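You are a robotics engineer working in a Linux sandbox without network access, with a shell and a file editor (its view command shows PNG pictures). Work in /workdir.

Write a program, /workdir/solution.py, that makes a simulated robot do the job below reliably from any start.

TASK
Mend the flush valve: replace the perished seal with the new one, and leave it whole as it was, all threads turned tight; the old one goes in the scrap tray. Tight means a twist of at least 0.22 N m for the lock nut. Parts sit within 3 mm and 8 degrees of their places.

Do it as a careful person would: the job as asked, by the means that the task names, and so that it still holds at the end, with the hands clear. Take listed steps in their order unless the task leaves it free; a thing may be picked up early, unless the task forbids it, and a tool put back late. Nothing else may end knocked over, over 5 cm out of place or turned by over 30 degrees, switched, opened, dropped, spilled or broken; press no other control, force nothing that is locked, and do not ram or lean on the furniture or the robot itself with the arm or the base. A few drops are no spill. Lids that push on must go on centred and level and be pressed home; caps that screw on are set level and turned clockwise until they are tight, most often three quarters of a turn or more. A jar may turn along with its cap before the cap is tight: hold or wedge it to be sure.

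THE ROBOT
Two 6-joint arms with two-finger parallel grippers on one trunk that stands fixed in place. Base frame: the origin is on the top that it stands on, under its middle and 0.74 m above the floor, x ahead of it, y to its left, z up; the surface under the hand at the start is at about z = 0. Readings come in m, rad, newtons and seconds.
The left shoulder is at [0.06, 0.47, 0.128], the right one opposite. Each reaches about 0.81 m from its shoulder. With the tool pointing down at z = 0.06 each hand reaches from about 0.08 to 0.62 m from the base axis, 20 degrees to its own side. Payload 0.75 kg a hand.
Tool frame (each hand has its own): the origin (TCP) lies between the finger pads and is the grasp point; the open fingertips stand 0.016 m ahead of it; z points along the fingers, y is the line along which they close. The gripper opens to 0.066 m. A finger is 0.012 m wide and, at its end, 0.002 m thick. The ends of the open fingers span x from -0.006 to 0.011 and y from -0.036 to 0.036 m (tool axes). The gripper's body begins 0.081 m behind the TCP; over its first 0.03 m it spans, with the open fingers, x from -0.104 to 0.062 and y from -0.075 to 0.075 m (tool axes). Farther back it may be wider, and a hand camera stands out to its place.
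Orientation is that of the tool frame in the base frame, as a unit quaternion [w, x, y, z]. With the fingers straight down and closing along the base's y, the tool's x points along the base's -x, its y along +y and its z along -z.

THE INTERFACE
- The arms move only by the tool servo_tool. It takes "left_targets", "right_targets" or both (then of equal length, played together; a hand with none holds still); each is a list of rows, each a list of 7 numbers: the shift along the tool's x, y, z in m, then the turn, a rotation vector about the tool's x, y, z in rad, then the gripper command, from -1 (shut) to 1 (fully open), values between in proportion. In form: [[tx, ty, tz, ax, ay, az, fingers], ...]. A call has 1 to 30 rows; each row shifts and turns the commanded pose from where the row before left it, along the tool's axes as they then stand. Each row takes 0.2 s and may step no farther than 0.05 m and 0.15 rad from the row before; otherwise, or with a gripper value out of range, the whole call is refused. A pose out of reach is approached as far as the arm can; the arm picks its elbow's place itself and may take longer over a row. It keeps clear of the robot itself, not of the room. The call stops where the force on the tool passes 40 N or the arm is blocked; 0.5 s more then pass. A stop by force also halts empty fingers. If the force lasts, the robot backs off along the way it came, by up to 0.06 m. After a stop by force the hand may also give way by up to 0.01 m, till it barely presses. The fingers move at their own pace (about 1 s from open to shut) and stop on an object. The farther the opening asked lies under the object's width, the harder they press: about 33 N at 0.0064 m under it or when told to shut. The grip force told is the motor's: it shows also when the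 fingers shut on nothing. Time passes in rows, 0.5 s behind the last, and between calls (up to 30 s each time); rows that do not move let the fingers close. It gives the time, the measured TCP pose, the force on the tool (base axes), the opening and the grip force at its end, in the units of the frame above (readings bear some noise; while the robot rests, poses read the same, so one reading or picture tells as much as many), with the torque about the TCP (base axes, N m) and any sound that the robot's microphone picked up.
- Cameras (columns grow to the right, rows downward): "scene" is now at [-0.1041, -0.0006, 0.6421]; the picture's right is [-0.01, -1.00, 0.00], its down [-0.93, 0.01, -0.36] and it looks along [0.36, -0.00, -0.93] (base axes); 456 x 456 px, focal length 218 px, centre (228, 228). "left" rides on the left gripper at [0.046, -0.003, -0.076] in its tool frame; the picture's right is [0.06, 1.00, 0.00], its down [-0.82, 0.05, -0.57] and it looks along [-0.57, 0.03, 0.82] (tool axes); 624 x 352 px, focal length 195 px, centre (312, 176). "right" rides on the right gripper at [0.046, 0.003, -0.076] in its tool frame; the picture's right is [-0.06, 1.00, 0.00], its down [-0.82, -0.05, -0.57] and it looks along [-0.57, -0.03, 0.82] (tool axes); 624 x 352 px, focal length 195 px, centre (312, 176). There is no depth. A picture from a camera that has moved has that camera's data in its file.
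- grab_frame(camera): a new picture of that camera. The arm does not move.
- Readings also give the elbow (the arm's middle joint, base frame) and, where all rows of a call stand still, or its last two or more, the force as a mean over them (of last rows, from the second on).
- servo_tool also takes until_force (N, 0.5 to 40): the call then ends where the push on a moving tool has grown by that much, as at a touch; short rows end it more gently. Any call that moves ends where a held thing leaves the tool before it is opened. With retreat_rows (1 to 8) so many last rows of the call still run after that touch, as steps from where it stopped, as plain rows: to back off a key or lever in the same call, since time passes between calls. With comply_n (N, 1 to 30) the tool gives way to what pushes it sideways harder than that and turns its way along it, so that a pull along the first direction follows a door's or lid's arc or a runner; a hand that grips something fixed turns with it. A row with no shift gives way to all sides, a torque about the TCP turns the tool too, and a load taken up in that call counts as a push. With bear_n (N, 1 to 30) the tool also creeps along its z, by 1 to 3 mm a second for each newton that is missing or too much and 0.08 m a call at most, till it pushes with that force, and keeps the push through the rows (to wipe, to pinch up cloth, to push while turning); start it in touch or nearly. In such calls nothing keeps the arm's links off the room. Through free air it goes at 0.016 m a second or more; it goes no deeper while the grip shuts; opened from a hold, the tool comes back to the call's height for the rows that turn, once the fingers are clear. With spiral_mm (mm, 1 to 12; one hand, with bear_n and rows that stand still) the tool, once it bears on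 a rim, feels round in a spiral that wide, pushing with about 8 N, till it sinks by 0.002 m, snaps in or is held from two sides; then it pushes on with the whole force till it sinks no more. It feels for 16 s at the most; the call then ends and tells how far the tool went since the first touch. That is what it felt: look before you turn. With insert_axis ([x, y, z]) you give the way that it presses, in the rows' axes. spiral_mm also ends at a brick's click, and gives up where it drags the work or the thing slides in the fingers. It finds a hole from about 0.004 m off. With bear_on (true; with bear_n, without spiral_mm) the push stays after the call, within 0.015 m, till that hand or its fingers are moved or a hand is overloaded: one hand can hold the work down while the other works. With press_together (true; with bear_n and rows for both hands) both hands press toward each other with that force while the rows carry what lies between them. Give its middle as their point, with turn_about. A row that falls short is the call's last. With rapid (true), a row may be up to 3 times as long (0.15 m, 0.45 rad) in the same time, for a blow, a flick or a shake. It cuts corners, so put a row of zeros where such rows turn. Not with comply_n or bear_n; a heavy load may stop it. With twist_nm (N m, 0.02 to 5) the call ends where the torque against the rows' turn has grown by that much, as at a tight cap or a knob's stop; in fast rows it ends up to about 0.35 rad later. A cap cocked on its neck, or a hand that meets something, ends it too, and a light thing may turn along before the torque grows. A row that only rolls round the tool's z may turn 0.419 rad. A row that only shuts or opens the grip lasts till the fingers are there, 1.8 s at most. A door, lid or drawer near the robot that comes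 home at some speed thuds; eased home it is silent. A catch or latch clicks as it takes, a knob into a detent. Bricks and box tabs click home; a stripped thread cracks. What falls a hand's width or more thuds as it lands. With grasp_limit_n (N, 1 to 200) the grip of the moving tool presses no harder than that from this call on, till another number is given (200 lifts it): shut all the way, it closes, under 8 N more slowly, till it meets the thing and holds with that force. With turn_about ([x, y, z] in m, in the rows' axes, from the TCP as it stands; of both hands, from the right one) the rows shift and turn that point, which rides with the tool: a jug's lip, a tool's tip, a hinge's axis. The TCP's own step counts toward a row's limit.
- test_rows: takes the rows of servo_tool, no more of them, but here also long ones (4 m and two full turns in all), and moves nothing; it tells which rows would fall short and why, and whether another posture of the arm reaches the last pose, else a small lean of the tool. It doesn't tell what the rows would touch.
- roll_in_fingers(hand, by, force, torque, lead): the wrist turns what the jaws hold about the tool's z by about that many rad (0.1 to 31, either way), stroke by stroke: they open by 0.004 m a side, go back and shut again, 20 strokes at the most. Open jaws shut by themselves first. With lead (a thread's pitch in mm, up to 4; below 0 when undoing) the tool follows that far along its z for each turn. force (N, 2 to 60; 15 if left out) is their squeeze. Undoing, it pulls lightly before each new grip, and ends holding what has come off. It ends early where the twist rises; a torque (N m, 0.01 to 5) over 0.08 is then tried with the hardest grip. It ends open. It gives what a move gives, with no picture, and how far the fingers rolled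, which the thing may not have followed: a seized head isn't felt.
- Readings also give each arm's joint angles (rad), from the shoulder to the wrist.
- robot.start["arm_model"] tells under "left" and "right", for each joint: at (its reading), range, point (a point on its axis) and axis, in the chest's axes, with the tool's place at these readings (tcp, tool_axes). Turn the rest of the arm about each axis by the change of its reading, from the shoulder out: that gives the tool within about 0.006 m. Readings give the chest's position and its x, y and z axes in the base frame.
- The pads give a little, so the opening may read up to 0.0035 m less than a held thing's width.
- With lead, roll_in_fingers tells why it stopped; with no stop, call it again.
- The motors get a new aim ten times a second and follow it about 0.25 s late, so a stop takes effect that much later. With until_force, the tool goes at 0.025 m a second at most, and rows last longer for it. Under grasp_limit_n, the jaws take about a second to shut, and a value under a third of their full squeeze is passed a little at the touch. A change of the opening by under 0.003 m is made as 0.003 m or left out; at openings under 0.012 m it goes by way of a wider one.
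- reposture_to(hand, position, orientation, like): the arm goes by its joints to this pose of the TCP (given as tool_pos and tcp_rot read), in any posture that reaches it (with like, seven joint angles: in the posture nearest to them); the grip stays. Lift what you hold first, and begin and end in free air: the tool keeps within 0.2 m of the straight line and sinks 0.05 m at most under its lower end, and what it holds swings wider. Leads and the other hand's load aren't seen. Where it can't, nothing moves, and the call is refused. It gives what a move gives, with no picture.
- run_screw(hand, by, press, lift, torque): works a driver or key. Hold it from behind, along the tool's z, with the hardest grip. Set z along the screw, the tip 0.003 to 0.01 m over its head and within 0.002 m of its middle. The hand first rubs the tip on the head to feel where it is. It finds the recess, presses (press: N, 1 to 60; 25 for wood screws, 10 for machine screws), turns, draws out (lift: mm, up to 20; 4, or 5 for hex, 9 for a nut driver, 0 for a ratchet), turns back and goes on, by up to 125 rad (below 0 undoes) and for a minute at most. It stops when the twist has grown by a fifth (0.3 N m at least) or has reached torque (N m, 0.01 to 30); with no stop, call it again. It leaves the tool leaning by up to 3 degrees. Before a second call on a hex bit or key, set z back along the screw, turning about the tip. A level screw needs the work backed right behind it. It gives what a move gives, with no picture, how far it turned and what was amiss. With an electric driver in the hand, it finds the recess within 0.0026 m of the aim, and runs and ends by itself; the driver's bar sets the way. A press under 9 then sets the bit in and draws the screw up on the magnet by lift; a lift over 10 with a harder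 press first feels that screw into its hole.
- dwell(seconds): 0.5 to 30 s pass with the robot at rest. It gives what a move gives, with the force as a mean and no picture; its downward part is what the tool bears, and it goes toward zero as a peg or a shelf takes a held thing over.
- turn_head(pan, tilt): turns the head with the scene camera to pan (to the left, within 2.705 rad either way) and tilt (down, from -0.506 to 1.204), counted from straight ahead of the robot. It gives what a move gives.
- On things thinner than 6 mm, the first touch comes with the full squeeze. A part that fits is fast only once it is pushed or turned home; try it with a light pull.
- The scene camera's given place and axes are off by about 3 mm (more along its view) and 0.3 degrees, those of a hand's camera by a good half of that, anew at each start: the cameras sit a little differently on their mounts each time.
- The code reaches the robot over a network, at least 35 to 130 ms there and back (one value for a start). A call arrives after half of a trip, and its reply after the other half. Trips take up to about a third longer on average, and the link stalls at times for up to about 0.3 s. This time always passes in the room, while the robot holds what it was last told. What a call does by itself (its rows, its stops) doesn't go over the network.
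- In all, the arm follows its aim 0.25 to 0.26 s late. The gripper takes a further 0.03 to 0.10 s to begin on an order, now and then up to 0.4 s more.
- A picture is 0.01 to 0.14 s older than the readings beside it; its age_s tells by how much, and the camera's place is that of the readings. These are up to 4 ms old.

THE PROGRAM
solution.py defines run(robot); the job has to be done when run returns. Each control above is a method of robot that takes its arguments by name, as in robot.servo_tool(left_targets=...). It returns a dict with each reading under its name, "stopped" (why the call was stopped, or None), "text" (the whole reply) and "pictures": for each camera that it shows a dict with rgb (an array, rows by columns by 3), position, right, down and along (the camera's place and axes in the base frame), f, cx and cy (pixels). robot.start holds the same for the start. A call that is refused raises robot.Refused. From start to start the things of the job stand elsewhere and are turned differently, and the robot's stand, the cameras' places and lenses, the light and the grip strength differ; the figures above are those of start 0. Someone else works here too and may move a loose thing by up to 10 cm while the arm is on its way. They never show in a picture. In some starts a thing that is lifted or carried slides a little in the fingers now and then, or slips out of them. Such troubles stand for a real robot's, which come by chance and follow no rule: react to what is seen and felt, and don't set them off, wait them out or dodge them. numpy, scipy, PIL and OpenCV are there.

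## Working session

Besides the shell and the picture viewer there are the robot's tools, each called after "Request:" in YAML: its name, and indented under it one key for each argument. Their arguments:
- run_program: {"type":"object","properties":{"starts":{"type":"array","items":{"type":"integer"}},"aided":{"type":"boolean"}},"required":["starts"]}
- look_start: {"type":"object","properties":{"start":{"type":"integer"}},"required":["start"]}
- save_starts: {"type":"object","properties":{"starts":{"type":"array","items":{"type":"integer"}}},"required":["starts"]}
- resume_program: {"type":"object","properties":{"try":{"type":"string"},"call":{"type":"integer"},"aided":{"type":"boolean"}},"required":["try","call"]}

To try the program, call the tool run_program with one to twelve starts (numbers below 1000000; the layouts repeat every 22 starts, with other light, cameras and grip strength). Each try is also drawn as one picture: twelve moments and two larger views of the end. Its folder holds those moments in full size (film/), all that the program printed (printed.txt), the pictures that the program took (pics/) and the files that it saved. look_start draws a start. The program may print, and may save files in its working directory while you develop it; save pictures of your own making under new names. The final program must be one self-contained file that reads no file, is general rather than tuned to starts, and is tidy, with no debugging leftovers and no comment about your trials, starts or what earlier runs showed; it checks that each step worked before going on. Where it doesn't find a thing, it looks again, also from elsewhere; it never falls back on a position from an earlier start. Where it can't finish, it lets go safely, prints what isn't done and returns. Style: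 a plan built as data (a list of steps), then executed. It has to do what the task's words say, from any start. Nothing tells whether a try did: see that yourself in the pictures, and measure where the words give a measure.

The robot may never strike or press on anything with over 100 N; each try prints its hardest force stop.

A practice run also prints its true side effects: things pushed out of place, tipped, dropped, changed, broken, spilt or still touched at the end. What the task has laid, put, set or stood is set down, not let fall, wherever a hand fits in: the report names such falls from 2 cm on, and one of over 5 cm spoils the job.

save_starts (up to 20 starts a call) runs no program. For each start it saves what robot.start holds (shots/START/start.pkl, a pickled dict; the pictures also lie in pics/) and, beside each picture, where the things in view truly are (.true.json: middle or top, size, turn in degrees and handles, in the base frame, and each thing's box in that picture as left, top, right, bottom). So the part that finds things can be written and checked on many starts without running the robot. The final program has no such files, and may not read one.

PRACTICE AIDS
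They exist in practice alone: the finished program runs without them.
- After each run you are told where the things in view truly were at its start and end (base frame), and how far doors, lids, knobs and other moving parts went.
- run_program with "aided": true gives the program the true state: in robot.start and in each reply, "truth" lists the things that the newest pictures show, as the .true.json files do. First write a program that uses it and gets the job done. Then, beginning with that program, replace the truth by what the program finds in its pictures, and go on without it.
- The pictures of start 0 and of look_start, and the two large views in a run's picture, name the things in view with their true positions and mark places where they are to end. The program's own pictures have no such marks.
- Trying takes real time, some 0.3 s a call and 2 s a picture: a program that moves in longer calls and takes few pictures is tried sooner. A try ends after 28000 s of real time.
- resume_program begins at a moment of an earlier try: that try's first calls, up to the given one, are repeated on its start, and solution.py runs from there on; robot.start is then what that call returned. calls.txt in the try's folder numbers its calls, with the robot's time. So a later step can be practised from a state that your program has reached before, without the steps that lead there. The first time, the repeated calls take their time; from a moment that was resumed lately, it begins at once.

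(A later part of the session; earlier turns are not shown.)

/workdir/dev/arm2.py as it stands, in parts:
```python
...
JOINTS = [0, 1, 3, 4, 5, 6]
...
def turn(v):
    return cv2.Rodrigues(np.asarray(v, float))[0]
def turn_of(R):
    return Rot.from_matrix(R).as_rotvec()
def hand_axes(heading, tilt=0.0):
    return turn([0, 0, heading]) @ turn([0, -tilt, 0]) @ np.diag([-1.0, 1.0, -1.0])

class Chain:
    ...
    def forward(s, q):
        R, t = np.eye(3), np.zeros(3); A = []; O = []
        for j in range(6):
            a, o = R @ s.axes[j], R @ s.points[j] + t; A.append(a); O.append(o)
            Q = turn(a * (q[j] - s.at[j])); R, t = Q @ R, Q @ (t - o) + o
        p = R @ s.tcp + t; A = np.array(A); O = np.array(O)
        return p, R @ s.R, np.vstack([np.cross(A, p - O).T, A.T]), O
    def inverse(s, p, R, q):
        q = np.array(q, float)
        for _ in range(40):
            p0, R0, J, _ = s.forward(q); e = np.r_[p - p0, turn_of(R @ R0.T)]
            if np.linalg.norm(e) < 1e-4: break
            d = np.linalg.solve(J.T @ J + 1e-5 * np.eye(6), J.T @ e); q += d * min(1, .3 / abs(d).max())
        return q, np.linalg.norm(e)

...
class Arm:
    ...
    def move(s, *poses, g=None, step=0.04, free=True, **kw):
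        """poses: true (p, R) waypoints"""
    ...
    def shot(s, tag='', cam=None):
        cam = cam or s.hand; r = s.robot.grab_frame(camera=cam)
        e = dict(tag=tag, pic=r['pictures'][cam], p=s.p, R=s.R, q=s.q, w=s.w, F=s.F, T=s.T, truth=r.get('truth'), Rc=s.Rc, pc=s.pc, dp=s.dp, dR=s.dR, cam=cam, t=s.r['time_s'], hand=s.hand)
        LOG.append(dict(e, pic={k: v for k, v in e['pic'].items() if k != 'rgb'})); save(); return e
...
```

View /workdir/runs/009_start0/film.png

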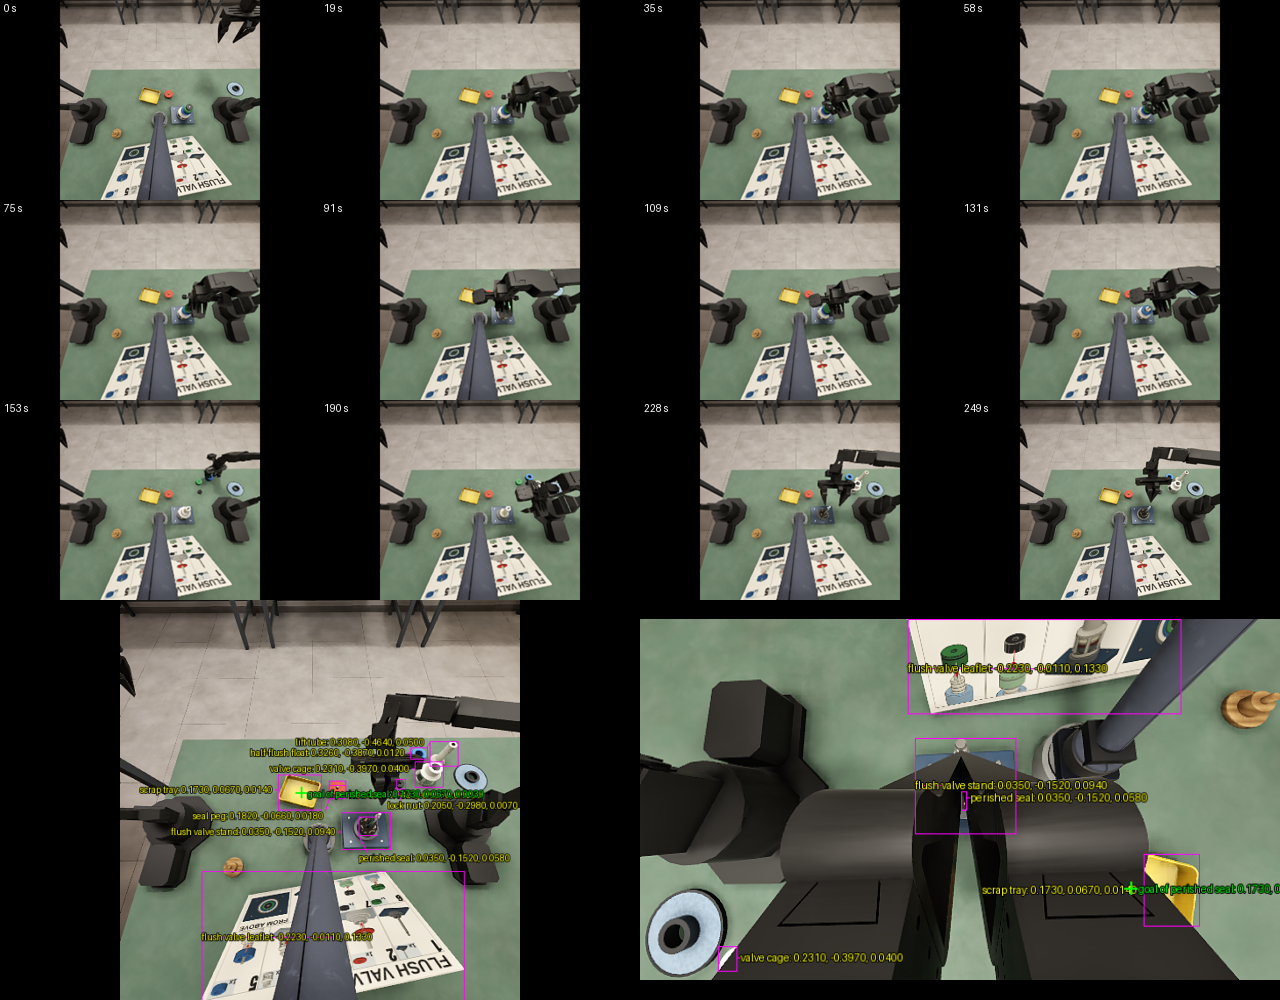

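```bash
cd /workdir; cat dev/mont.py; ls runs/009_start0/pics | head -8; python3 -c "
import pickle,glob
for s in (0,12):
    L=pickle.load(open(f'runs/009_start{s}/log.pkl','rb'))['log']
    fs=sorted(glob.glob(f'runs/009_start{s}/pics/*.png'))
    print(len(L),len(fs)); fs=[f for f in fs if not f.split('/')[-1].startswith('000')]
    for e,f in zip(L,fs): print(f.split('/')[-1][:3],e['tag'],end='; ')
"
```

```text
import sys
from PIL import Image, ImageDraw
# usage: mont.py out cols scale [crop l,t,r,b | -] files...
out, cols, sc, crop = sys.argv[1], int(sys.argv[2]), float(sys.argv[3]), sys.argv[4]
ims = []
for f in sys.argv[5:]:
    im = Image.open(f).convert('RGB')
    if crop != '-': im = im.crop(tuple(int(v) for v in crop.split(',')))
    im = im.resize((int(im.width*sc), int(im.height*sc)), Image.BICUBIC)
    ImageDraw.Draw(im).text((3,3), f.replace('runs/','').replace('pics/','')[-40:], fill=(255,255,0))
    ims.append(im)
w = max(i.width for i in ims); h = max(i.height for i in ims)
W = Image.new('RGB', (w*cols, h*((len(ims)+cols-1)//cols)))
for k, im in enumerate(ims): W.paste(im, ((k%cols)*w, (k//cols)*h))
W.save(out)
000_left.json
000_left.png
000_right.json
000_right.png
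000_scene.json
000_scene.png
002_right.json
002_right.png
83 86
002 fix; 008 at nut; 014 gripped nut; 020 pull nut; 028 pull nut; 036 pull nut; 044 pull nut; 052 pull nut; 060 pull nut; 067 pull nut; 070 lifted nut; 073 held nut 0.00; 075 held nut 0.03; 078 held nut 0.06; 080 over park nut; 082 down nut; 085 released nut; 087 parked nut; 091 above head; 093 side head; 100 at head; 105 gripped head; 107 pull head; 110 lifted head; 112 held head 0.00; 114 held head 0.03; 116 held head 0.06; 119 over park head; 121 down head; 123 released head; 125 parked head; 129 above float; 131 side float; 137 at float; 143 gripped float; 145 pull float; 147 lifted float; 149 held float 0.00; 152 held float 0.03; 154 held float 0.06; 156 over park float; 158 down float; 161 released float; 163 parked float; 166 above cage; 172 at cage; 177 gripped cage; 180 pull cage; 182 lifted cage; 184 held cage 0.00; 186 held cage 0.03; 188 held cage 0.06; 191 over park cage; 193 down cage; 195 released cage; 197 parked cage; 200 above tube; 203 side tube; 209 at tube; 214 gripped tube; 216 pull tube; 219 lifted tube; 221 held tube 0.00; 223 held tube 0.03; 225 held tube 0.06; 227 over park tube; 229 down tube; 232 released tube; 234 parked tube; 237 above seal; 239 side seal; 243 tilted top; 245 tilted mid; 250 tilted low; 255 at seal; 257 gripped seal; 259 seal lift; 262 seal lift; 264 seal lift; 266 seal lift; 268 seal lift; 270 seal beside; 271 scene; 84 87
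002 fix; 008 at nut; 014 gripped nut; 020 pull nut; 028 pull nut; 036 pull nut; 043 pull nut; 051 pull nut; 059 pull nut; 067 pull nut; 075 pull nut; 077 lifted nut; 080 held nut 0.00; 082 held nut 0.03; 085 held nut 0.06; 087 over park nut; 089 down nut; 092 released nut; 094 parked nut; 097 above head; 100 side head; 106 at head; 112 gripped head; 114 pull head; 116 lifted head; 118 held head 0.00; 121 held head 0.03; 123 held head 0.06; 125 over park head; 127 down head; 130 released head; 132 parked head; 135 above float; 137 side float; 144 at float; 150 gripped float; 152 pull float; 154 lifted float; 156 held float 0.00; 158 held float 0.03; 160 held float 0.06; 163 over park float; 165 down float; 167 released float; 169 parked float; 172 above cage; 178 at cage; 183 gripped cage; 185 pull cage; 188 lifted cage; 190 held cage 0.00; 192 held cage 0.03; 194 held cage 0.06; 196 over park cage; 198 down cage; 201 released cage; 203 parked cage; 206 above tube; 208 side tube; 215 at tube; 220 gripped tube; 222 pull tube; 224 lifted tube; 226 held tube 0.00; 228 held tube 0.03; 231 held tube 0.06; 233 over park tube; 235 down tube; 237 released tube; 239 parked tube; 243 above seal; 245 side seal; 248 tilted top; 250 tilted mid; 256 tilted low; 261 at seal; 263 gripped seal; 265 seal lift; 267 seal lift; 269 seal lift; 271 seal lift; 274 seal lift; 276 seal beside; 277 scene; 
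```

```bash
cd /workdir; P=runs/009_start0/pics; python3 dev/mont.py /tmp/a.png 4 1.5 182,0,442,260 $P/{008,014,070,075,078,080,085,087,091,093,100,105,110,114,116,125}_right.png; python3 dev/mont.py /tmp/b.png 4 1.5 182,0,442,260 $P/{129,131,137,143,147,152,154,163,166,172,177,182,186,188,195,197}_right.png;  python3 dev/mont.py /tmp/c.png 4 1.5 182,0,442,260 $P/{200,203,209,214,219,223,225,234,237,239,243,245,250,255,257,259}_right.png
```

```text
(no output)
```

View /tmp/a.png

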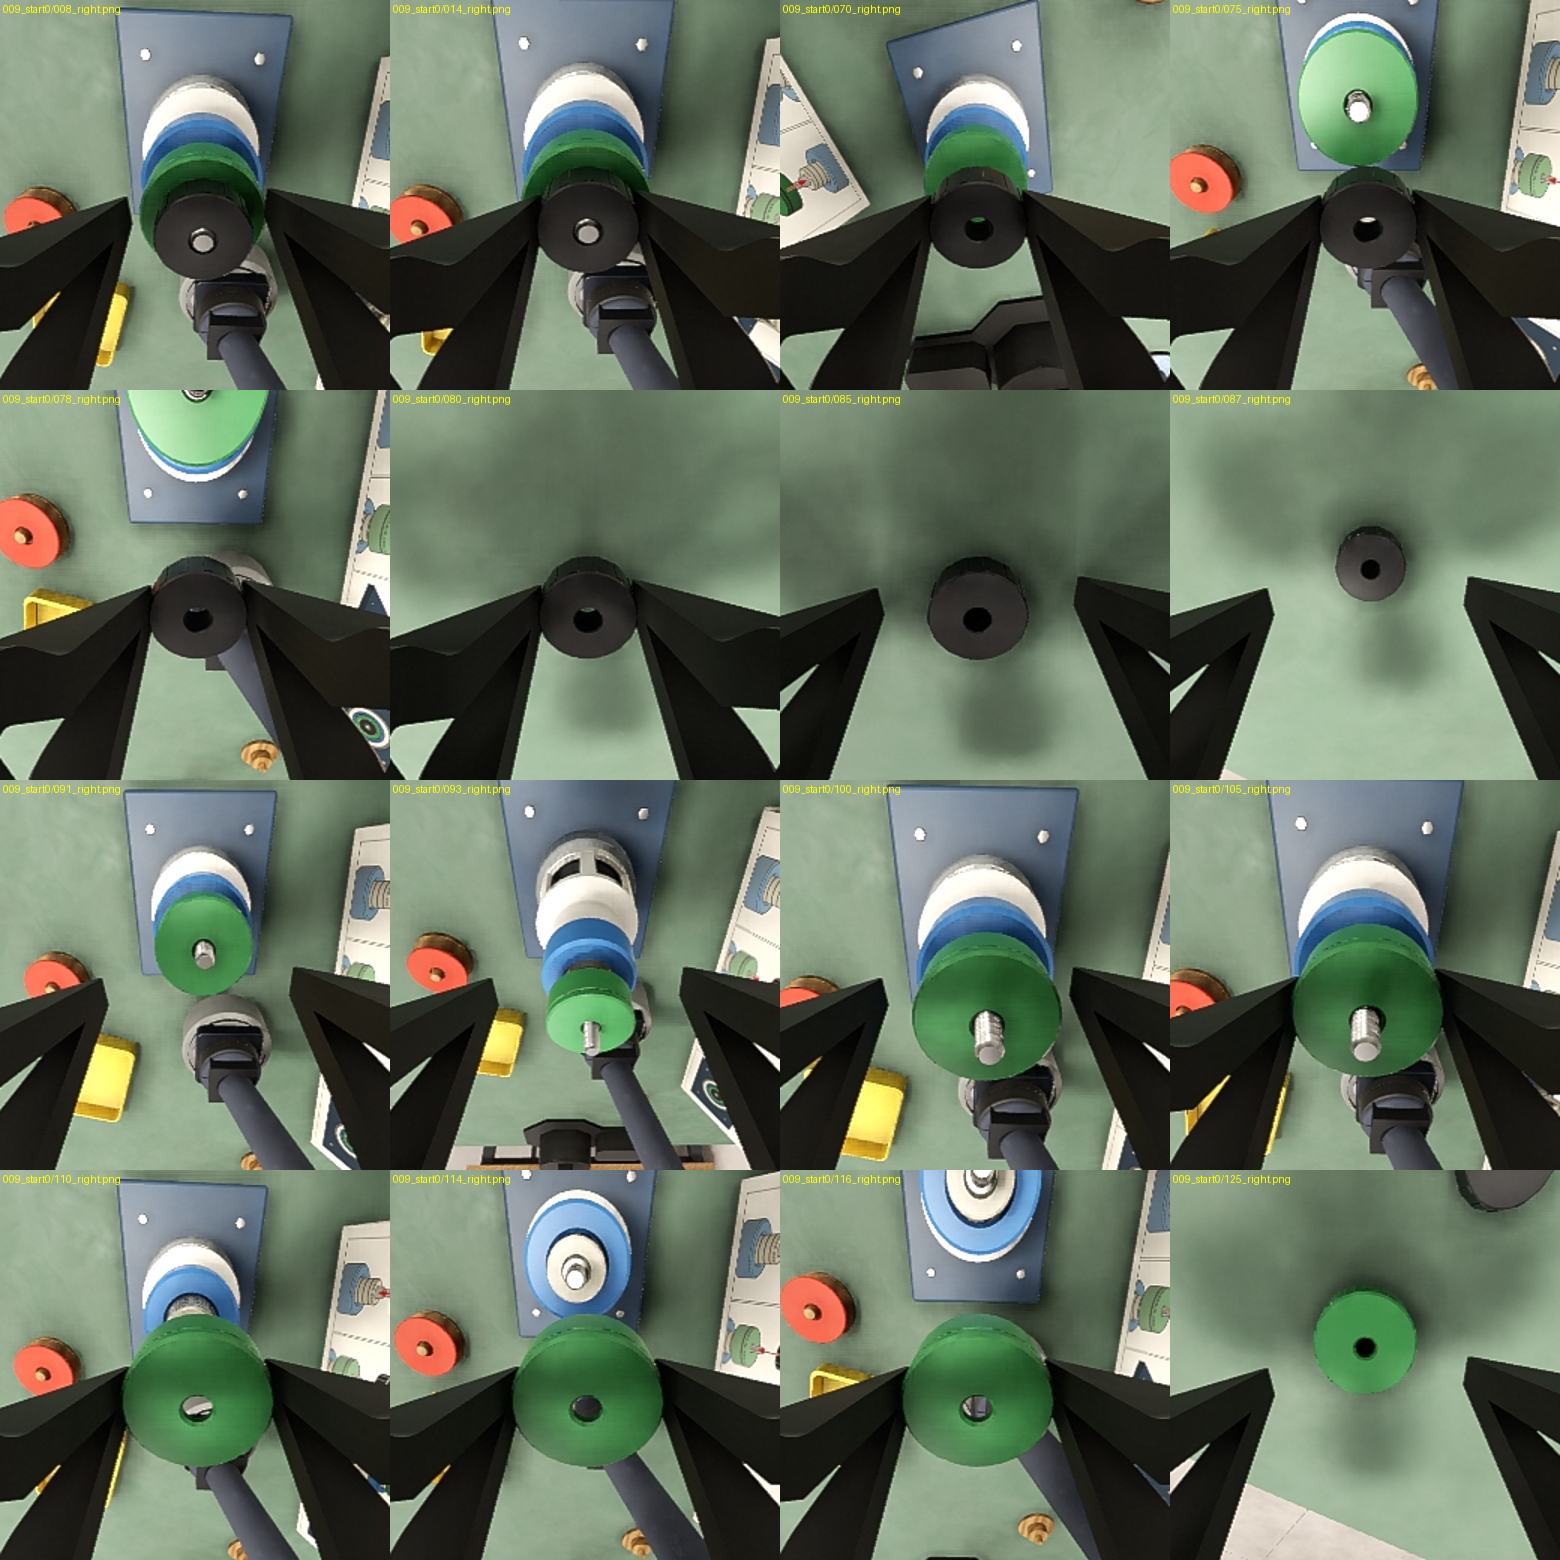

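View /tmp/b.png

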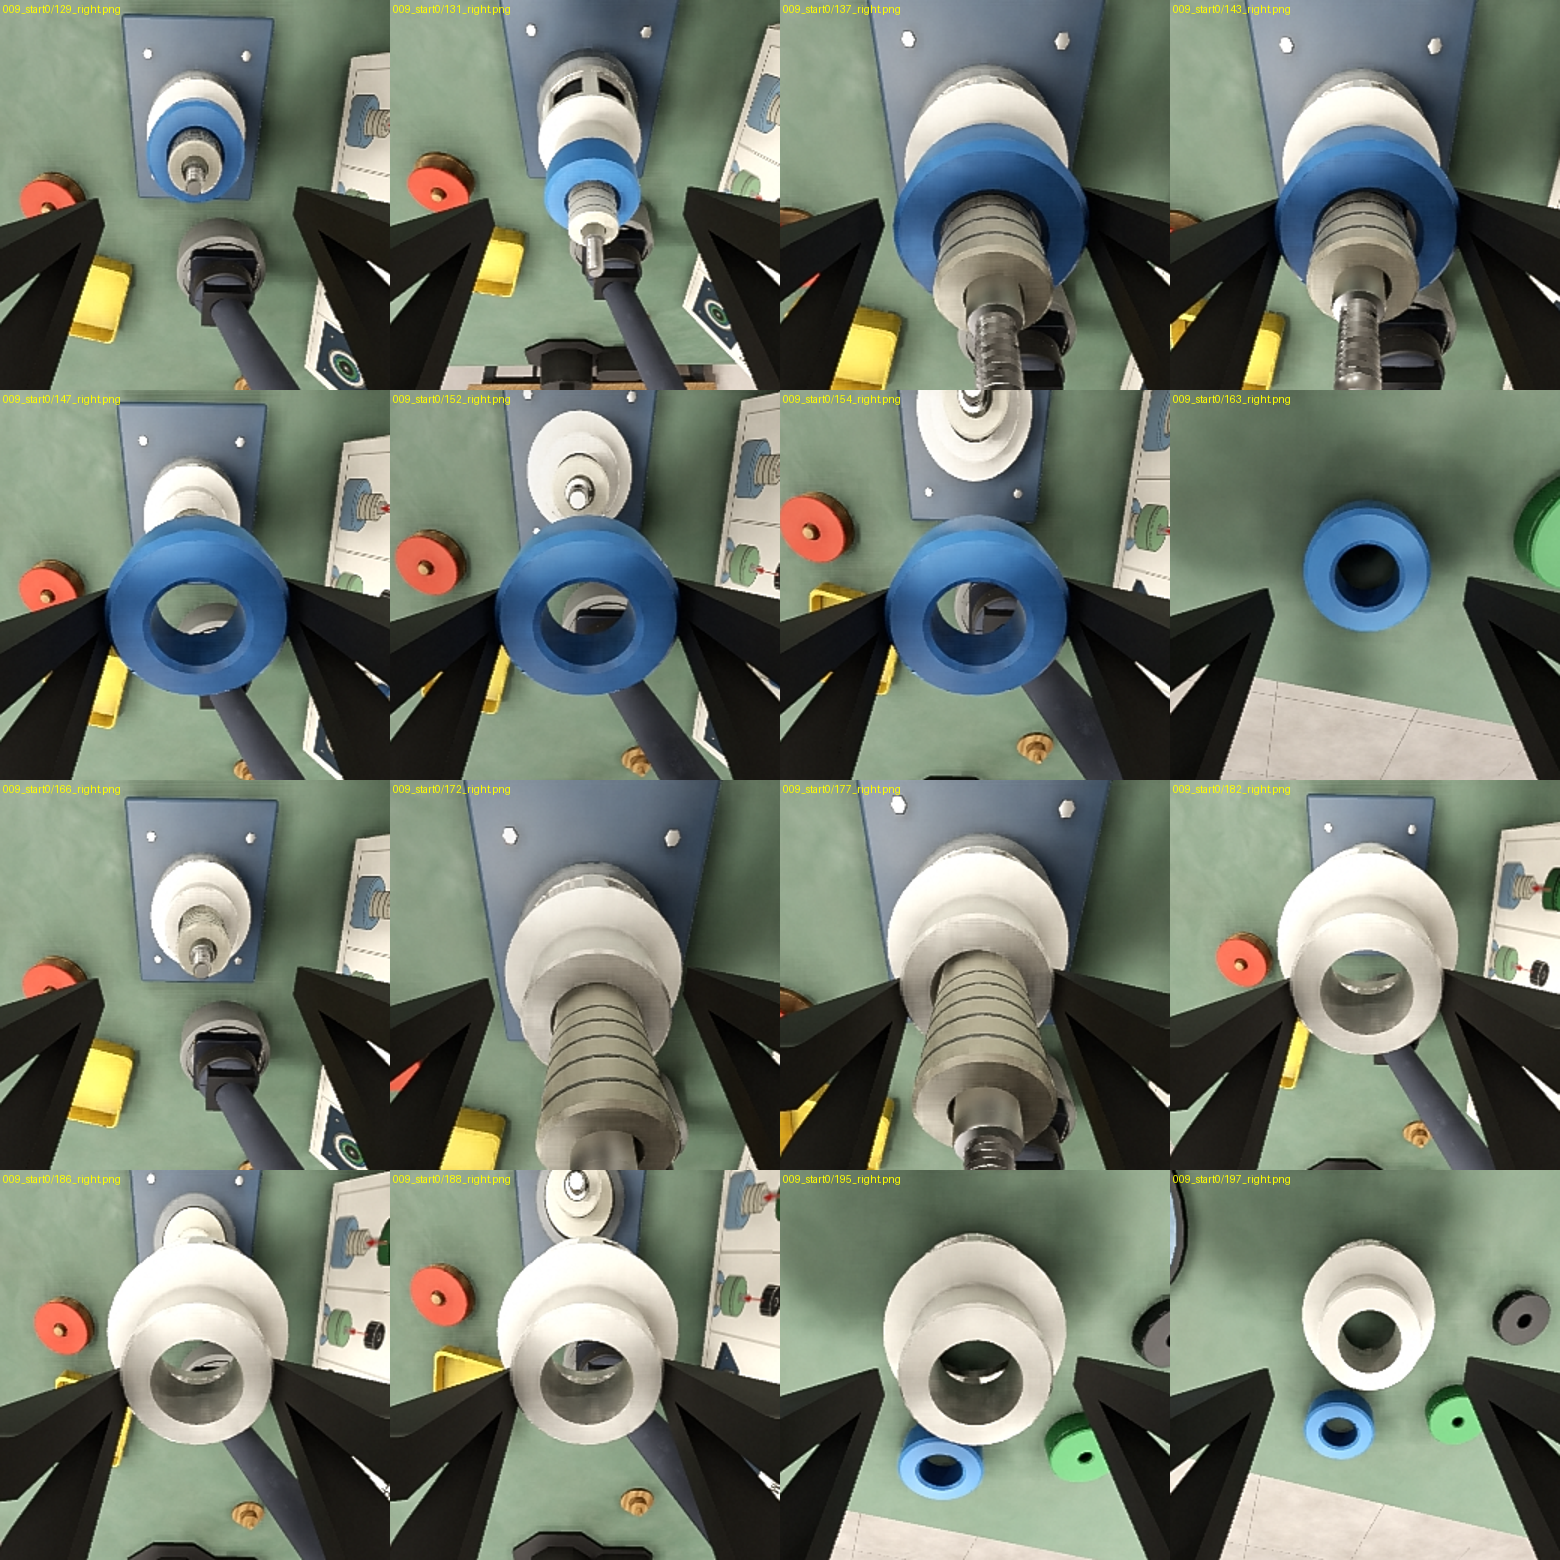

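View /tmp/c.png

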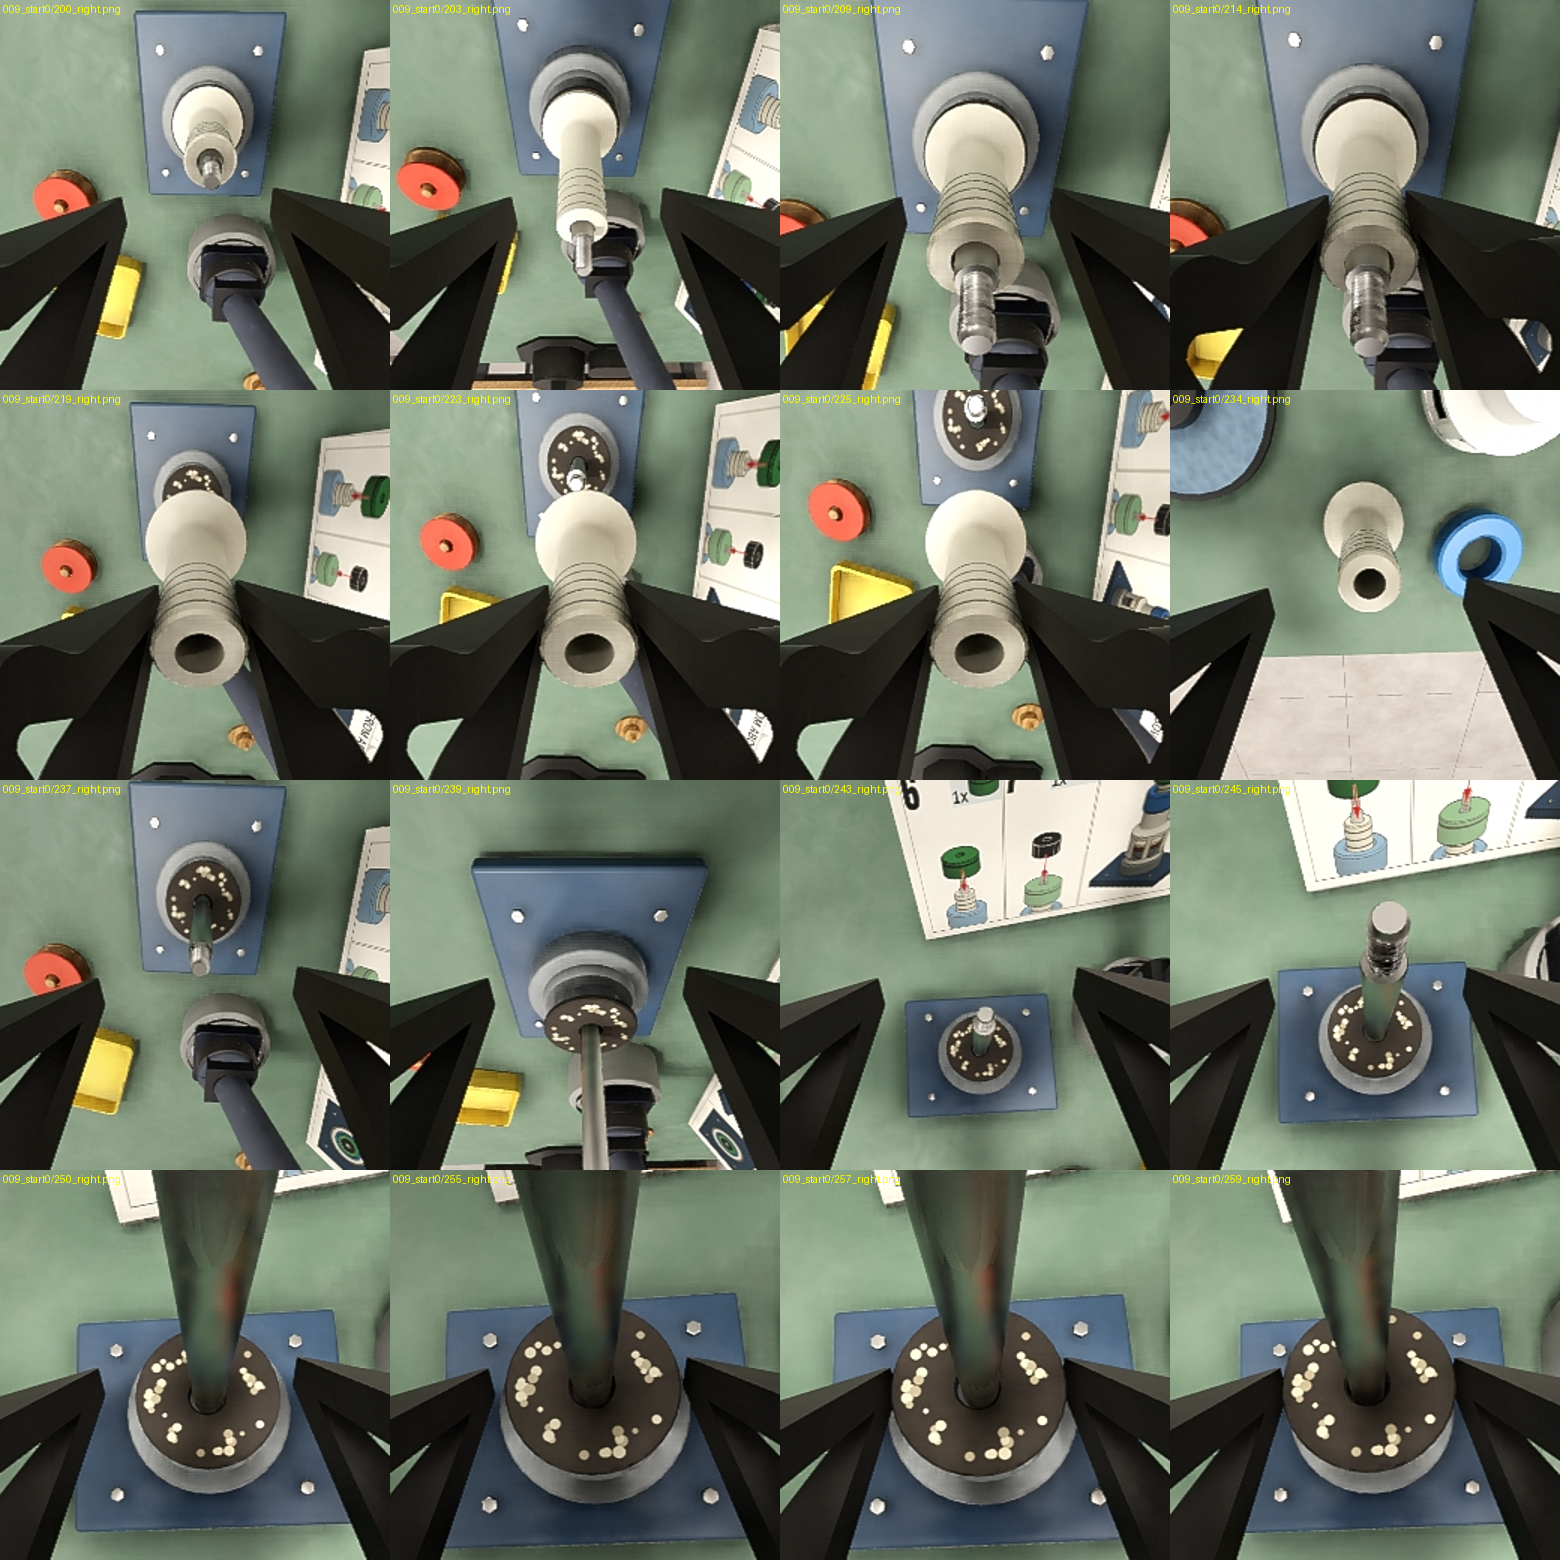

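```bash
cd /workdir; cat > /tmp/m.py <<'E'
import pickle,numpy as np
np.set_printoptions(precision=1,suppress=True,linewidth=220)
M=pickle.load(open('runs/009_start0/log.pkl','rb'))['moves']
for m in M[:12]+M[30:62]:
    print('%d n%2d'%(m['free'],m['n']),'d',' '.join('%7.1f'%v for v in (m['want']-m['q0'])*1e3),'| lag',' '.join('%5.1f'%v for v in m['lag']*1e3),'| err',' '.join('%5.1f'%v for v in (m['got']-m['want'])*1e3), m['ep']*1e3)
E
python3 /tmp/m.py
```

```text
1 n15 d  1017.3    23.7   378.8     1.4  -413.4  -629.0 | lag   7.0   8.0  -9.5   0.0  -7.0  -8.0 | err   9.3   3.9   5.5 -12.5  -4.6   6.7 [-0.5  0.2 -2.9]
1 n 2 d   -11.3     0.5   128.2     3.8  -130.7   -17.7 | lag  -7.0   8.0   9.5   6.0  -7.0  -8.0 | err  -0.5   1.0   0.3  -3.9   3.4  -1.0 [ 1.  -0.6 -0.4]
1 n 1 d     0.5    -1.0    -0.3     3.9    -3.4     1.0 | lag  -7.0   7.0   9.5   6.0  -7.0  -8.0 | err  -3.2   2.2   2.0   0.4   1.7  -1.4 [ 1.  -0.6 -1.3]
1 n 1 d     3.2    -2.2    -2.0    -0.4    -1.7     1.4 | lag   7.0  -8.0  -9.5   6.0  -7.0   8.0 | err  -3.4   1.6  -1.4   2.9  -5.6  -1.9 [ 0.4  1.6 -0.1]
1 n 1 d     3.4    -1.5     1.4    -2.9     5.6     1.9 | lag   7.0  -8.0   9.5  -6.0   7.0   8.0 | err  -2.5  -0.7   2.9  -5.1   9.6   0.0 [ 2.  -2.5 -0.6]
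1 n 1 d    -4.3     5.1    -5.5    13.2    -9.3     9.2 | lag  -7.0   8.0  -9.5   6.0  -7.0   8.0 | err   2.2   0.2  -2.7   3.4  -5.3   5.0 [-1.5  1.6  0.8]
1 n 1 d    -2.2    -0.2     2.8    -3.4     5.3    -5.0 | lag  -7.0   8.0   9.5  -6.0   7.0  -8.0 | err   0.2   3.0   0.5  -8.8  10.4  -5.4 [ 1.8 -1.9 -1. ]
1 n 1 d    -0.2    -3.0    -0.5     8.8   -10.3     5.4 | lag  -7.0  -8.0   9.0   6.0  -7.0   8.0 | err  -3.6   2.6   5.1  12.2  -7.4   3.6 [-1.3  0.3 -2.3]
1 n 1 d    -3.4    -5.5    -1.2     0.0     6.8    -3.4 | lag  -7.0  -8.0  -9.5   5.5   7.0  -8.0 | err   1.7  -3.1   2.5  -0.0   0.7  -1.1 [-0.5 -1.   0.3]
0 n 1 d    -0.0    -2.1   -14.6    -0.0    16.7     0.3 | lag  -3.0  -8.0  -9.5  -0.3   7.0  -8.0 | err  -0.9   0.6  13.8   0.8  -8.7  -9.6 [ 0.2 -1.5 -4.3]
1 n 1 d     2.5     1.1     7.6    -0.0    -8.7     2.4 | lag   7.0   8.0   9.5   3.4  -7.0   8.0 | err  -1.2  -1.4   4.9  -2.1 -12.3   6.2 [ 0.7  1.2 -1. ]
0 n 1 d     0.0    -2.3   -14.4    -0.0    16.7     0.2 | lag   2.9  -8.0  -9.5   5.9   7.0  -5.3 | err  -0.4   2.6   8.9   1.0   4.1  -5.0 [ 0.1 -2.8 -3.5]
1 n 7 d   782.6   318.4  -288.7    -3.3   -25.8     3.5 | lag   7.0   8.0  -9.5   6.0   7.0  -8.0 | err  -6.1  11.4  -1.7  -3.0   3.9  -2.9 [ 2.5  0.9 -3.1]
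1 n 3 d    -0.1  -372.3   432.6    11.1  -371.0   -15.5 | lag   7.0  -8.0   9.5   6.0  -7.0  -8.0 | err   1.3   4.2  -2.4  -1.8  -2.3  -3.8 [-0.1  1.3 -0.1]
1 n 3 d     4.5   355.1  -427.4    -4.1   372.8    10.9 | lag   7.0   8.0  -9.5  -6.0   7.0   8.0 | err   1.8 -10.4   9.5 -11.3  -5.1  10.2 [ 1.8 -1.9  0.5]
1 n 3 d    -1.8    28.9   178.4    11.3  -201.3   -10.5 | lag   7.0   8.0   9.5   6.0  -7.0  -8.0 | err   3.2   7.4  -8.5   8.9   3.1  -2.8 [-2.9  1.7  0.2]
1 n 1 d    -3.1    -7.4     8.6    -8.9    -3.0     2.8 | lag  -7.0  -8.0   9.5  -6.0  -7.0   8.0 | err  -3.0   2.2   2.1  -7.0  -0.7  -0.2 [ 2.3 -0.2 -1.3]
1 n 1 d     2.9    -2.2    -2.2     7.0     0.7     0.2 | lag   7.0  -8.0  -9.5   6.0  -6.3   8.0 | err   3.6  -1.8  -3.3   5.7  -4.3   1.2 [-2.4  1.4  1.6]
1 n 1 d    -3.6     1.8     3.3    -5.6     4.3    -1.1 | lag  -7.0   8.0   9.5  -6.0   7.0  -8.0 | err  -0.8   1.8   1.1  -6.7   9.3   0.3 [ 1.7 -2.  -0.8]
1 n 1 d     3.0    -0.5    -1.0     7.1   -11.5    -2.6 | lag   7.0   6.2  -9.5   6.0  -7.0  -8.0 | err  -2.4   2.2  -0.2  11.0 -13.4  -7.3 [-1.6  2.7 -0.6]
1 n 1 d     2.4    -2.1     0.2   -11.0    13.3     7.3 | lag   7.0  -8.0  -9.3  -6.0   7.0   8.0 | err  -1.3   0.4  -1.3  -7.2   8.4   5.9 [ 1.9 -1.2  0.3]
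1 n 1 d     1.3    -0.4     1.3     7.1    -8.4    -5.8 | lag   7.0  -8.0   9.5   6.0  -7.0  -8.0 | err   3.4  -1.5   5.4   4.0  -8.1  -1.6 [-1.9  0.  -1.1]
0 n 1 d     0.0    -3.3   -13.4    -0.0    16.7     0.1 | lag   6.7  -8.0  -9.5   6.0   7.0  -3.2 | err  -1.0   2.8  -6.8   1.5   8.1  -1.3 [0.  0.2 1.1]
0 n 5 d    -4.4   -15.4  -176.1    -0.1   191.5    -3.5 | lag   7.0  -8.0  -9.5   4.5   7.0  -2.0 | err   3.9   1.6  -5.6   3.0   9.6   1.2 [-1.8 -0.8  1.2]
1 n 1 d    -2.3    -1.7     5.7    -5.5    -9.7    10.1 | lag  -7.0  -8.0   9.5  -6.0  -7.0   8.0 | err  -6.6   0.1  -0.0  -3.2  -2.6  -6.5 [ 2.7  0.7 -0. ]
1 n 1 d     7.2    98.9  -110.8     3.2    14.5     7.1 | lag   7.0   8.0  -9.5   6.0   7.0   8.0 | err   8.3  -1.7  -0.3   1.5   9.1   8.6 [-3.  -2.2  0.7]
1 n 1 d    -7.8   102.9  -123.2    -1.5    13.2    -8.0 | lag  -7.0   8.0  -9.5  -6.0   7.0  -8.0 | err  -5.9   0.9  -6.1  -7.3   7.0  -3.3 [3.7 0.1 1.5]
1 n16 d  -995.1  -104.0   832.8    -0.7  -732.1     7.8 | lag  -7.0   8.0   9.5   6.0  -7.0   8.0 | err   2.2   9.8  11.2  36.4 -12.7  -8.3 [-5.9  3.4 -5.3]
0 n 4 d    -2.2    47.7    18.3   -36.9   -74.3     9.0 | lag  -7.0   8.0   9.5  -6.0  -7.0   8.0 | err   2.6   0.1  -1.9  -5.6   1.6   2.1 [0.4 0.2 0.4]
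1 n 2 d    -2.3  -122.5   -75.1     5.7   196.0    -2.7 | lag  -7.0  -8.0  -9.5   6.0   7.0  -8.0 | err   2.6   4.6  -3.1  -1.9  -0.4  -2.7 [ 0.5  0.9 -0.5]
1 n 5 d    -2.6  -157.8  -419.6     2.7   576.4    -0.4 | lag  -7.0  -8.0  -9.5   6.0   7.0  -8.0 | err   0.9   1.3   1.5   7.2  -0.4 -11.6 [-1.1  1.3 -0.8]
1 n 9 d   998.9   119.6  -123.3    -0.6     3.0     9.8 | lag   7.0   8.0  -9.5   6.0   7.0  -8.0 | err  13.9  10.4   1.1 -13.5   6.2  12.4 [-1.7 -0.5 -3.6]
1 n 3 d   -17.5  -366.6   427.3    16.5  -375.1   -14.5 | lag  -7.0  -8.0   9.5   6.0  -7.0  -8.0 | err  -6.0   0.6   3.5  -2.1  -9.5  -4.6 [ 1.9  1.3 -0.9]
1 n 3 d    10.6   358.3  -434.0    -3.0   381.0    10.3 | lag   7.0   8.0  -9.5  -6.0   7.0   8.0 | err   6.1  -2.6   5.3 -12.1  -2.5   3.5 [ 0.5 -0.8 -0.8]
1 n 5 d    -6.1    53.7   277.4    12.1  -331.4    -3.5 | lag  -7.0   8.0   9.5   6.0  -7.0  -8.0 | err  -4.2   1.5  -1.7  12.5   1.2  -2.0 [-1.1  0.2  0. ]
1 n 1 d     4.2    -1.5     1.7   -12.5    -1.2     2.0 | lag   7.0  -8.0   9.5  -6.0  -7.0   8.0 | err   1.4   1.2   2.4  -5.5  -7.8   0.7 [ 0.5  0.9 -1.1]
1 n 1 d    -1.4    -1.2    -2.4     5.5     7.8    -0.8 | lag  -7.0  -8.0  -9.5   6.0   7.0   7.3 | err  -0.2   1.5 -10.5   8.4  19.8   0.6 [-1.5 -1.   2.5]
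1 n 1 d     0.2    -1.5    10.5    -8.4   -19.9    -0.5 | lag  -6.8  -8.0   9.5  -6.0  -7.0   6.7 | err  -0.7   0.4   8.3 -13.1 -16.9   9.6 [ 2.6  1.1 -2.5]
1 n 1 d     4.6    -1.3    -5.4    11.0    11.6    -6.8 | lag   7.0  -8.0  -9.5   6.0   7.0  -8.0 | err   4.6   0.2  -7.5   7.3  13.1   1.6 [-2.8 -0.6  2.1]
1 n 1 d    -4.6    -0.3     7.5    -7.3   -13.0    -1.7 | lag  -7.0  -8.0   9.5  -6.0  -7.0  -8.0 | err  -6.1   0.2   7.7  -3.6 -14.5  -5.5 [ 2.6  0.8 -2.2]
1 n 1 d     6.1    -0.2    -7.7     3.6    14.5     5.5 | lag   7.0  -8.0  -9.5   6.0   7.0   8.0 | err   3.1  -0.4  -6.8   8.8  11.5   5.3 [-2.6 -0.5  2.1]
0 n 1 d     0.0    -5.2   -11.7    -0.0    16.9     0.0 | lag   5.7  -8.0  -9.5   6.0   7.0  -0.4 | err   0.3   2.9   1.3   0.1  -1.4   0.2 [-0.1 -0.1 -1.3]
0 n 9 d    -7.2   -44.5  -285.0    -0.2   329.5    -6.6 | lag   5.4  -8.0  -9.5   5.9   7.0  -0.6 | err   7.2  -0.7   5.9  -1.3  -3.7   4.4 [-2.  -0.6 -1.5]
1 n 1 d    -4.6    -3.2    -1.7    -2.9    -2.4   -12.5 | lag  -7.0  -8.0  -9.5  -6.0  -7.0  -8.0 | err   0.4   3.2  -3.9 -10.4  -4.2  -0.5 [1.8 2.1 0.2]
```

```bash
cd /workdir; ls runs/009_start0; head -c 1500 runs/009_start0/calls.txt; echo; cat dev/e2.py dev/e3.py | head -50; python3 -c "import mujoco" ; nproc; free -m
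```

```text
calls.txt
film
film.png
log.pkl
pics
printed.txt
solution.py
1 3.7 s servo_tool
2 3.8 s grab_frame
3 4.8 s servo_tool
4 5.6 s servo_tool
5 6.4 s servo_tool
6 7.2 s servo_tool
7 7.2 s grab_frame
8 8.1 s servo_tool
9 8.9 s servo_tool
10 9.7 s servo_tool
11 10.8 s servo_tool
12 10.9 s grab_frame
13 13.9 s servo_tool
14 14.7 s servo_tool
15 18.7 s servo_tool
16 19.5 s servo_tool
17 19.6 s grab_frame
18 20.4 s servo_tool
19 24.8 s servo_tool
20 25.6 s servo_tool
21 29.9 s servo_tool
22 30.6 s servo_tool
23 30.7 s grab_frame
24 31.5 s servo_tool
25 35.5 s servo_tool
26 36.3 s servo_tool
27 40.4 s servo_tool
28 41.2 s servo_tool
29 41.3 s grab_frame
30 42.1 s servo_tool
31 46.9 s servo_tool
32 47.7 s servo_tool
33 51.8 s servo_tool
34 52.5 s servo_tool
35 52.6 s grab_frame
36 53.4 s servo_tool
37 58.4 s servo_tool
38 59.2 s servo_tool
39 63.4 s servo_tool
40 64.2 s servo_tool
41 64.2 s grab_frame
42 65.0 s servo_tool
43 69.0 s servo_tool
44 69.8 s servo_tool
45 74.2 s servo_tool
46 75.0 s servo_tool
47 75.0 s grab_frame
48 75.8 s servo_tool
49 79.8 s servo_tool
50 80.5 s servo_tool
51 84.7 s servo_tool
52 85.5 s servo_tool
53 85.6 s grab_frame
54 86.6 s servo_tool
55 86.6 s grab_frame
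56 88.8 s servo_tool
57 89.6 s servo_tool
58 89.7 s grab_frame
59 90.5 s servo_tool
60 90.6 s grab_frame
61 91.3 s servo_tool
62 91.4 s grab_frame
63 94.8 s servo_tool
64 94.9 s grab_frame
65 96.3 s servo_tool
66 96.4 s grab_frame
67 98.4 s servo_tool
68 98.5 s grab_frame
69 99.5 s servo_tool
70 99.5 s grab_frame
71 101.1 s servo_tool
72 103.1 s servo_tool
73 10
seen = {}
def shot(robot, cam='right'):
    r = robot.grab_frame(camera=cam)
    for t in r.get('truth', []):
        k = t['name'] + str('top' in t)
        if k not in seen:
            seen[k] = t; print('TRUTH', t)
    return r
def run(robot):
    a = Arm(robot, 'right')
    a.go([0.2, -0.3, 0.35], tool_R(45))
    V = np.array([0.035, -0.15, 0.0])
    a.go(V + [0, -0.1, 0.25], tool_R(90, 20))
    a.go(V + [0, -0.07, 0.06], tool_R(90, 35)); shot(robot)
    a.go(V + [0, -0.06, 0.04], tool_R(90, 50)); shot(robot)
    a.go(V + [0.04, -0.06, 0.05], tool_R(120, 50)); shot(robot)
    a.go(V + [0, -0.1, 0.25], tool_R(90, 20))
    for p in ([-0.17, -0.2, 0.27],[-0.2, -0.12, 0.27],[-0.22, -0.2, 0.30], [-0.2, -0.25, 0.28]):
        a.go(p, tool_R(160, 30)); shot(robot)
LOG = []
def shot(robot, a, tag='', cam='right'):
    r = robot.grab_frame(camera=cam)
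    LOG.append(dict(tag=tag, pic=r['pictures'][cam], p=a.p, R=a.R, q=a.q, w=a.w, F=a.F, T=a.T, cp=a.cp, cR=a.cR, truth=r.get('truth')))
    return r
def run(robot):
    a = Arm(robot, 'right')
    T = {t['name']: t for t in robot.start['truth']}
    V = np.array(T['lock nut']['centre']) * [1, 1, 0]
    S = np.array([0.06, -0.47, 0])
    hd = np.degrees(np.arctan2(*(V - S)[[1, 0]]))
    u = (V - S) / np.linalg.norm(V - S); n = np.array([-u[1], u[0], 0]); Z = np.array([0, 0, 1.0])
    a.go([0.2, -0.3, 0.33], tool_R(45))
    for (du, dn, z, yaw, pitch) in [(0,0,.29,0,0),(0,0,.25,0,0),(0,0,.22,0,0),(0,0,.25,0,0),(0,0,.29,0,0),(0.02,0,.25,0,0),(-0.03,0,.25,0,0),(0,0.02,.25,0,0),(0,-0.02,.25,0,0),
            (0,0,.23,-30,0),(0,0,.23,-60,0),(0,0,.23,30,0),(0,0,.23,0,0),(0,0,.23,0,-15),(0,0,.23,0,-30),(0,0,.23,0,20),(-0.02,0,.23,0,40),(-0.04,0,.22,0,55),(-0.08,0,.22,0,20),(-0.08,0,.15,0,0),(-0.08,0,.10,0,0),(-0.08,0,.07,0,10),(-0.08,0,.10,0,30),(-0.08,0,.25,0,0)]:
        a.go(V + du*u + dn*n + z*Z, tool_R(hd + yaw, pitch))
        shot(robot, a, (du, dn, z, yaw, pitch))
    for g in (0.5, 0, -0.5, -1):
        a.go(a.cp, g=g); shot(robot, a, ('g', g))
    pickle.dump(dict(log=LOG, start=robot.start, V=V), open('log.pkl', 'wb'))
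2
               total        used        free      shared  buff/cache   available
Mem:            3984         294        3736          13         156        3690
Swap:              0           0           0
```

```bash
cd /workdir; cat > dev/e6.py <<'E'
def run(robot):
    a = Arm(robot, 'right'); b = Arm(robot, 'left')
    T = {t['name']: t for t in robot.start['truth']}
    V = np.array(T['lock nut']['centre']) * [1, 1, 0]
    hd = np.arctan2(*(V - a.base)[[1, 0]]); D = hand_axes(hd)
    REC = []; rng = np.random.default_rng(1)
    def play(aims, tag):
        r = a.play(aims, [1.0] * len(aims)); REC.append(dict(tag=tag, aims=np.array(aims), q=a.q.copy(), qr=np.array(r['right_joint angles'])[JOINTS], t=r['time_s'], F=a.F, T=a.T, p=a.p, R=a.R))
    def path(p, R, step=0.04):
        p0, R0 = a.chain.forward(a.aim)[:2]; rv = turn_of(R @ R0.T); q = a.aim; out = []
        n = max(1, int(np.ceil(max(np.linalg.norm(p - p0) / step, np.linalg.norm(rv) / 0.115))))
        for k in range(1, n + 1):
            q = a.chain.inverse(p0 + (p - p0) * k / n, turn(rv * k / n) @ R0, q)[0]; out.append(q)
        return out
    play(path(np.array([0.22, -0.3, 0.30]), hand_axes(0.8)), 'go'); play(path(V + .25 * Z, D), 'go'); play([a.aim], 'rest'); play([a.aim] * 5, 'rest')
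    q0 = a.aim.copy()
    for k in range(22): play([q0 + rng.uniform(-.025, .025, 6)], 'A')
    for k in range(16):
        q = q0 + rng.uniform(-.025, .025, 6); play([a.aim + (q - a.aim) * i / 6 for i in range(1, 7)], 'B')
        if k % 4 == 0: play([a.aim] * 3, 'rest')
    for k in range(14):
        q = q0 + rng.uniform(-.025, .025, 6); play([q + d / 1e3 for d in (16, -14, 12, -9, 6, -3, 0)], 'C')
    for j in range(2):
        for k in list(range(1, 9)) + list(range(7, -9, -1)) + list(range(-7, 1)):
            if j == 0: play([q0 + k * .003], 'stair')
    play([q0], 'go')
    for z in (.26, .27, .28, .30, .32, .34, .32, .30, .28, .27, .26, .25, .24): play(path(V + z * Z, D, 0.01), 'D')
    pickle.dump(dict(rec=REC, start={k: v for k, v in robot.start.items() if k != 'pictures'}), open('rec.pkl', 'wb'))
    a.move(([0.25, -0.15, 0.3], hand_axes(0.8)), ([0.33, -0.12, 0.25], hand_axes(0)))
    b.move(([0.33, 0.25, 0.33], hand_axes(-np.pi / 2, 0.5)), ([0.33, 0.12, 0.33], hand_axes(-np.pi / 2, 0.85)))
    b.shot('side'); print(a.p, a.R, b.p, b.R)
    a.move(([0.33, -0.12, 0.25], hand_axes(np.pi / 2))); b.shot('front'); print(a.p, a.R)
E
cat dev/ef.py dev/arm2.py dev/e6.py > solution.py
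```

```text
(no output)
```

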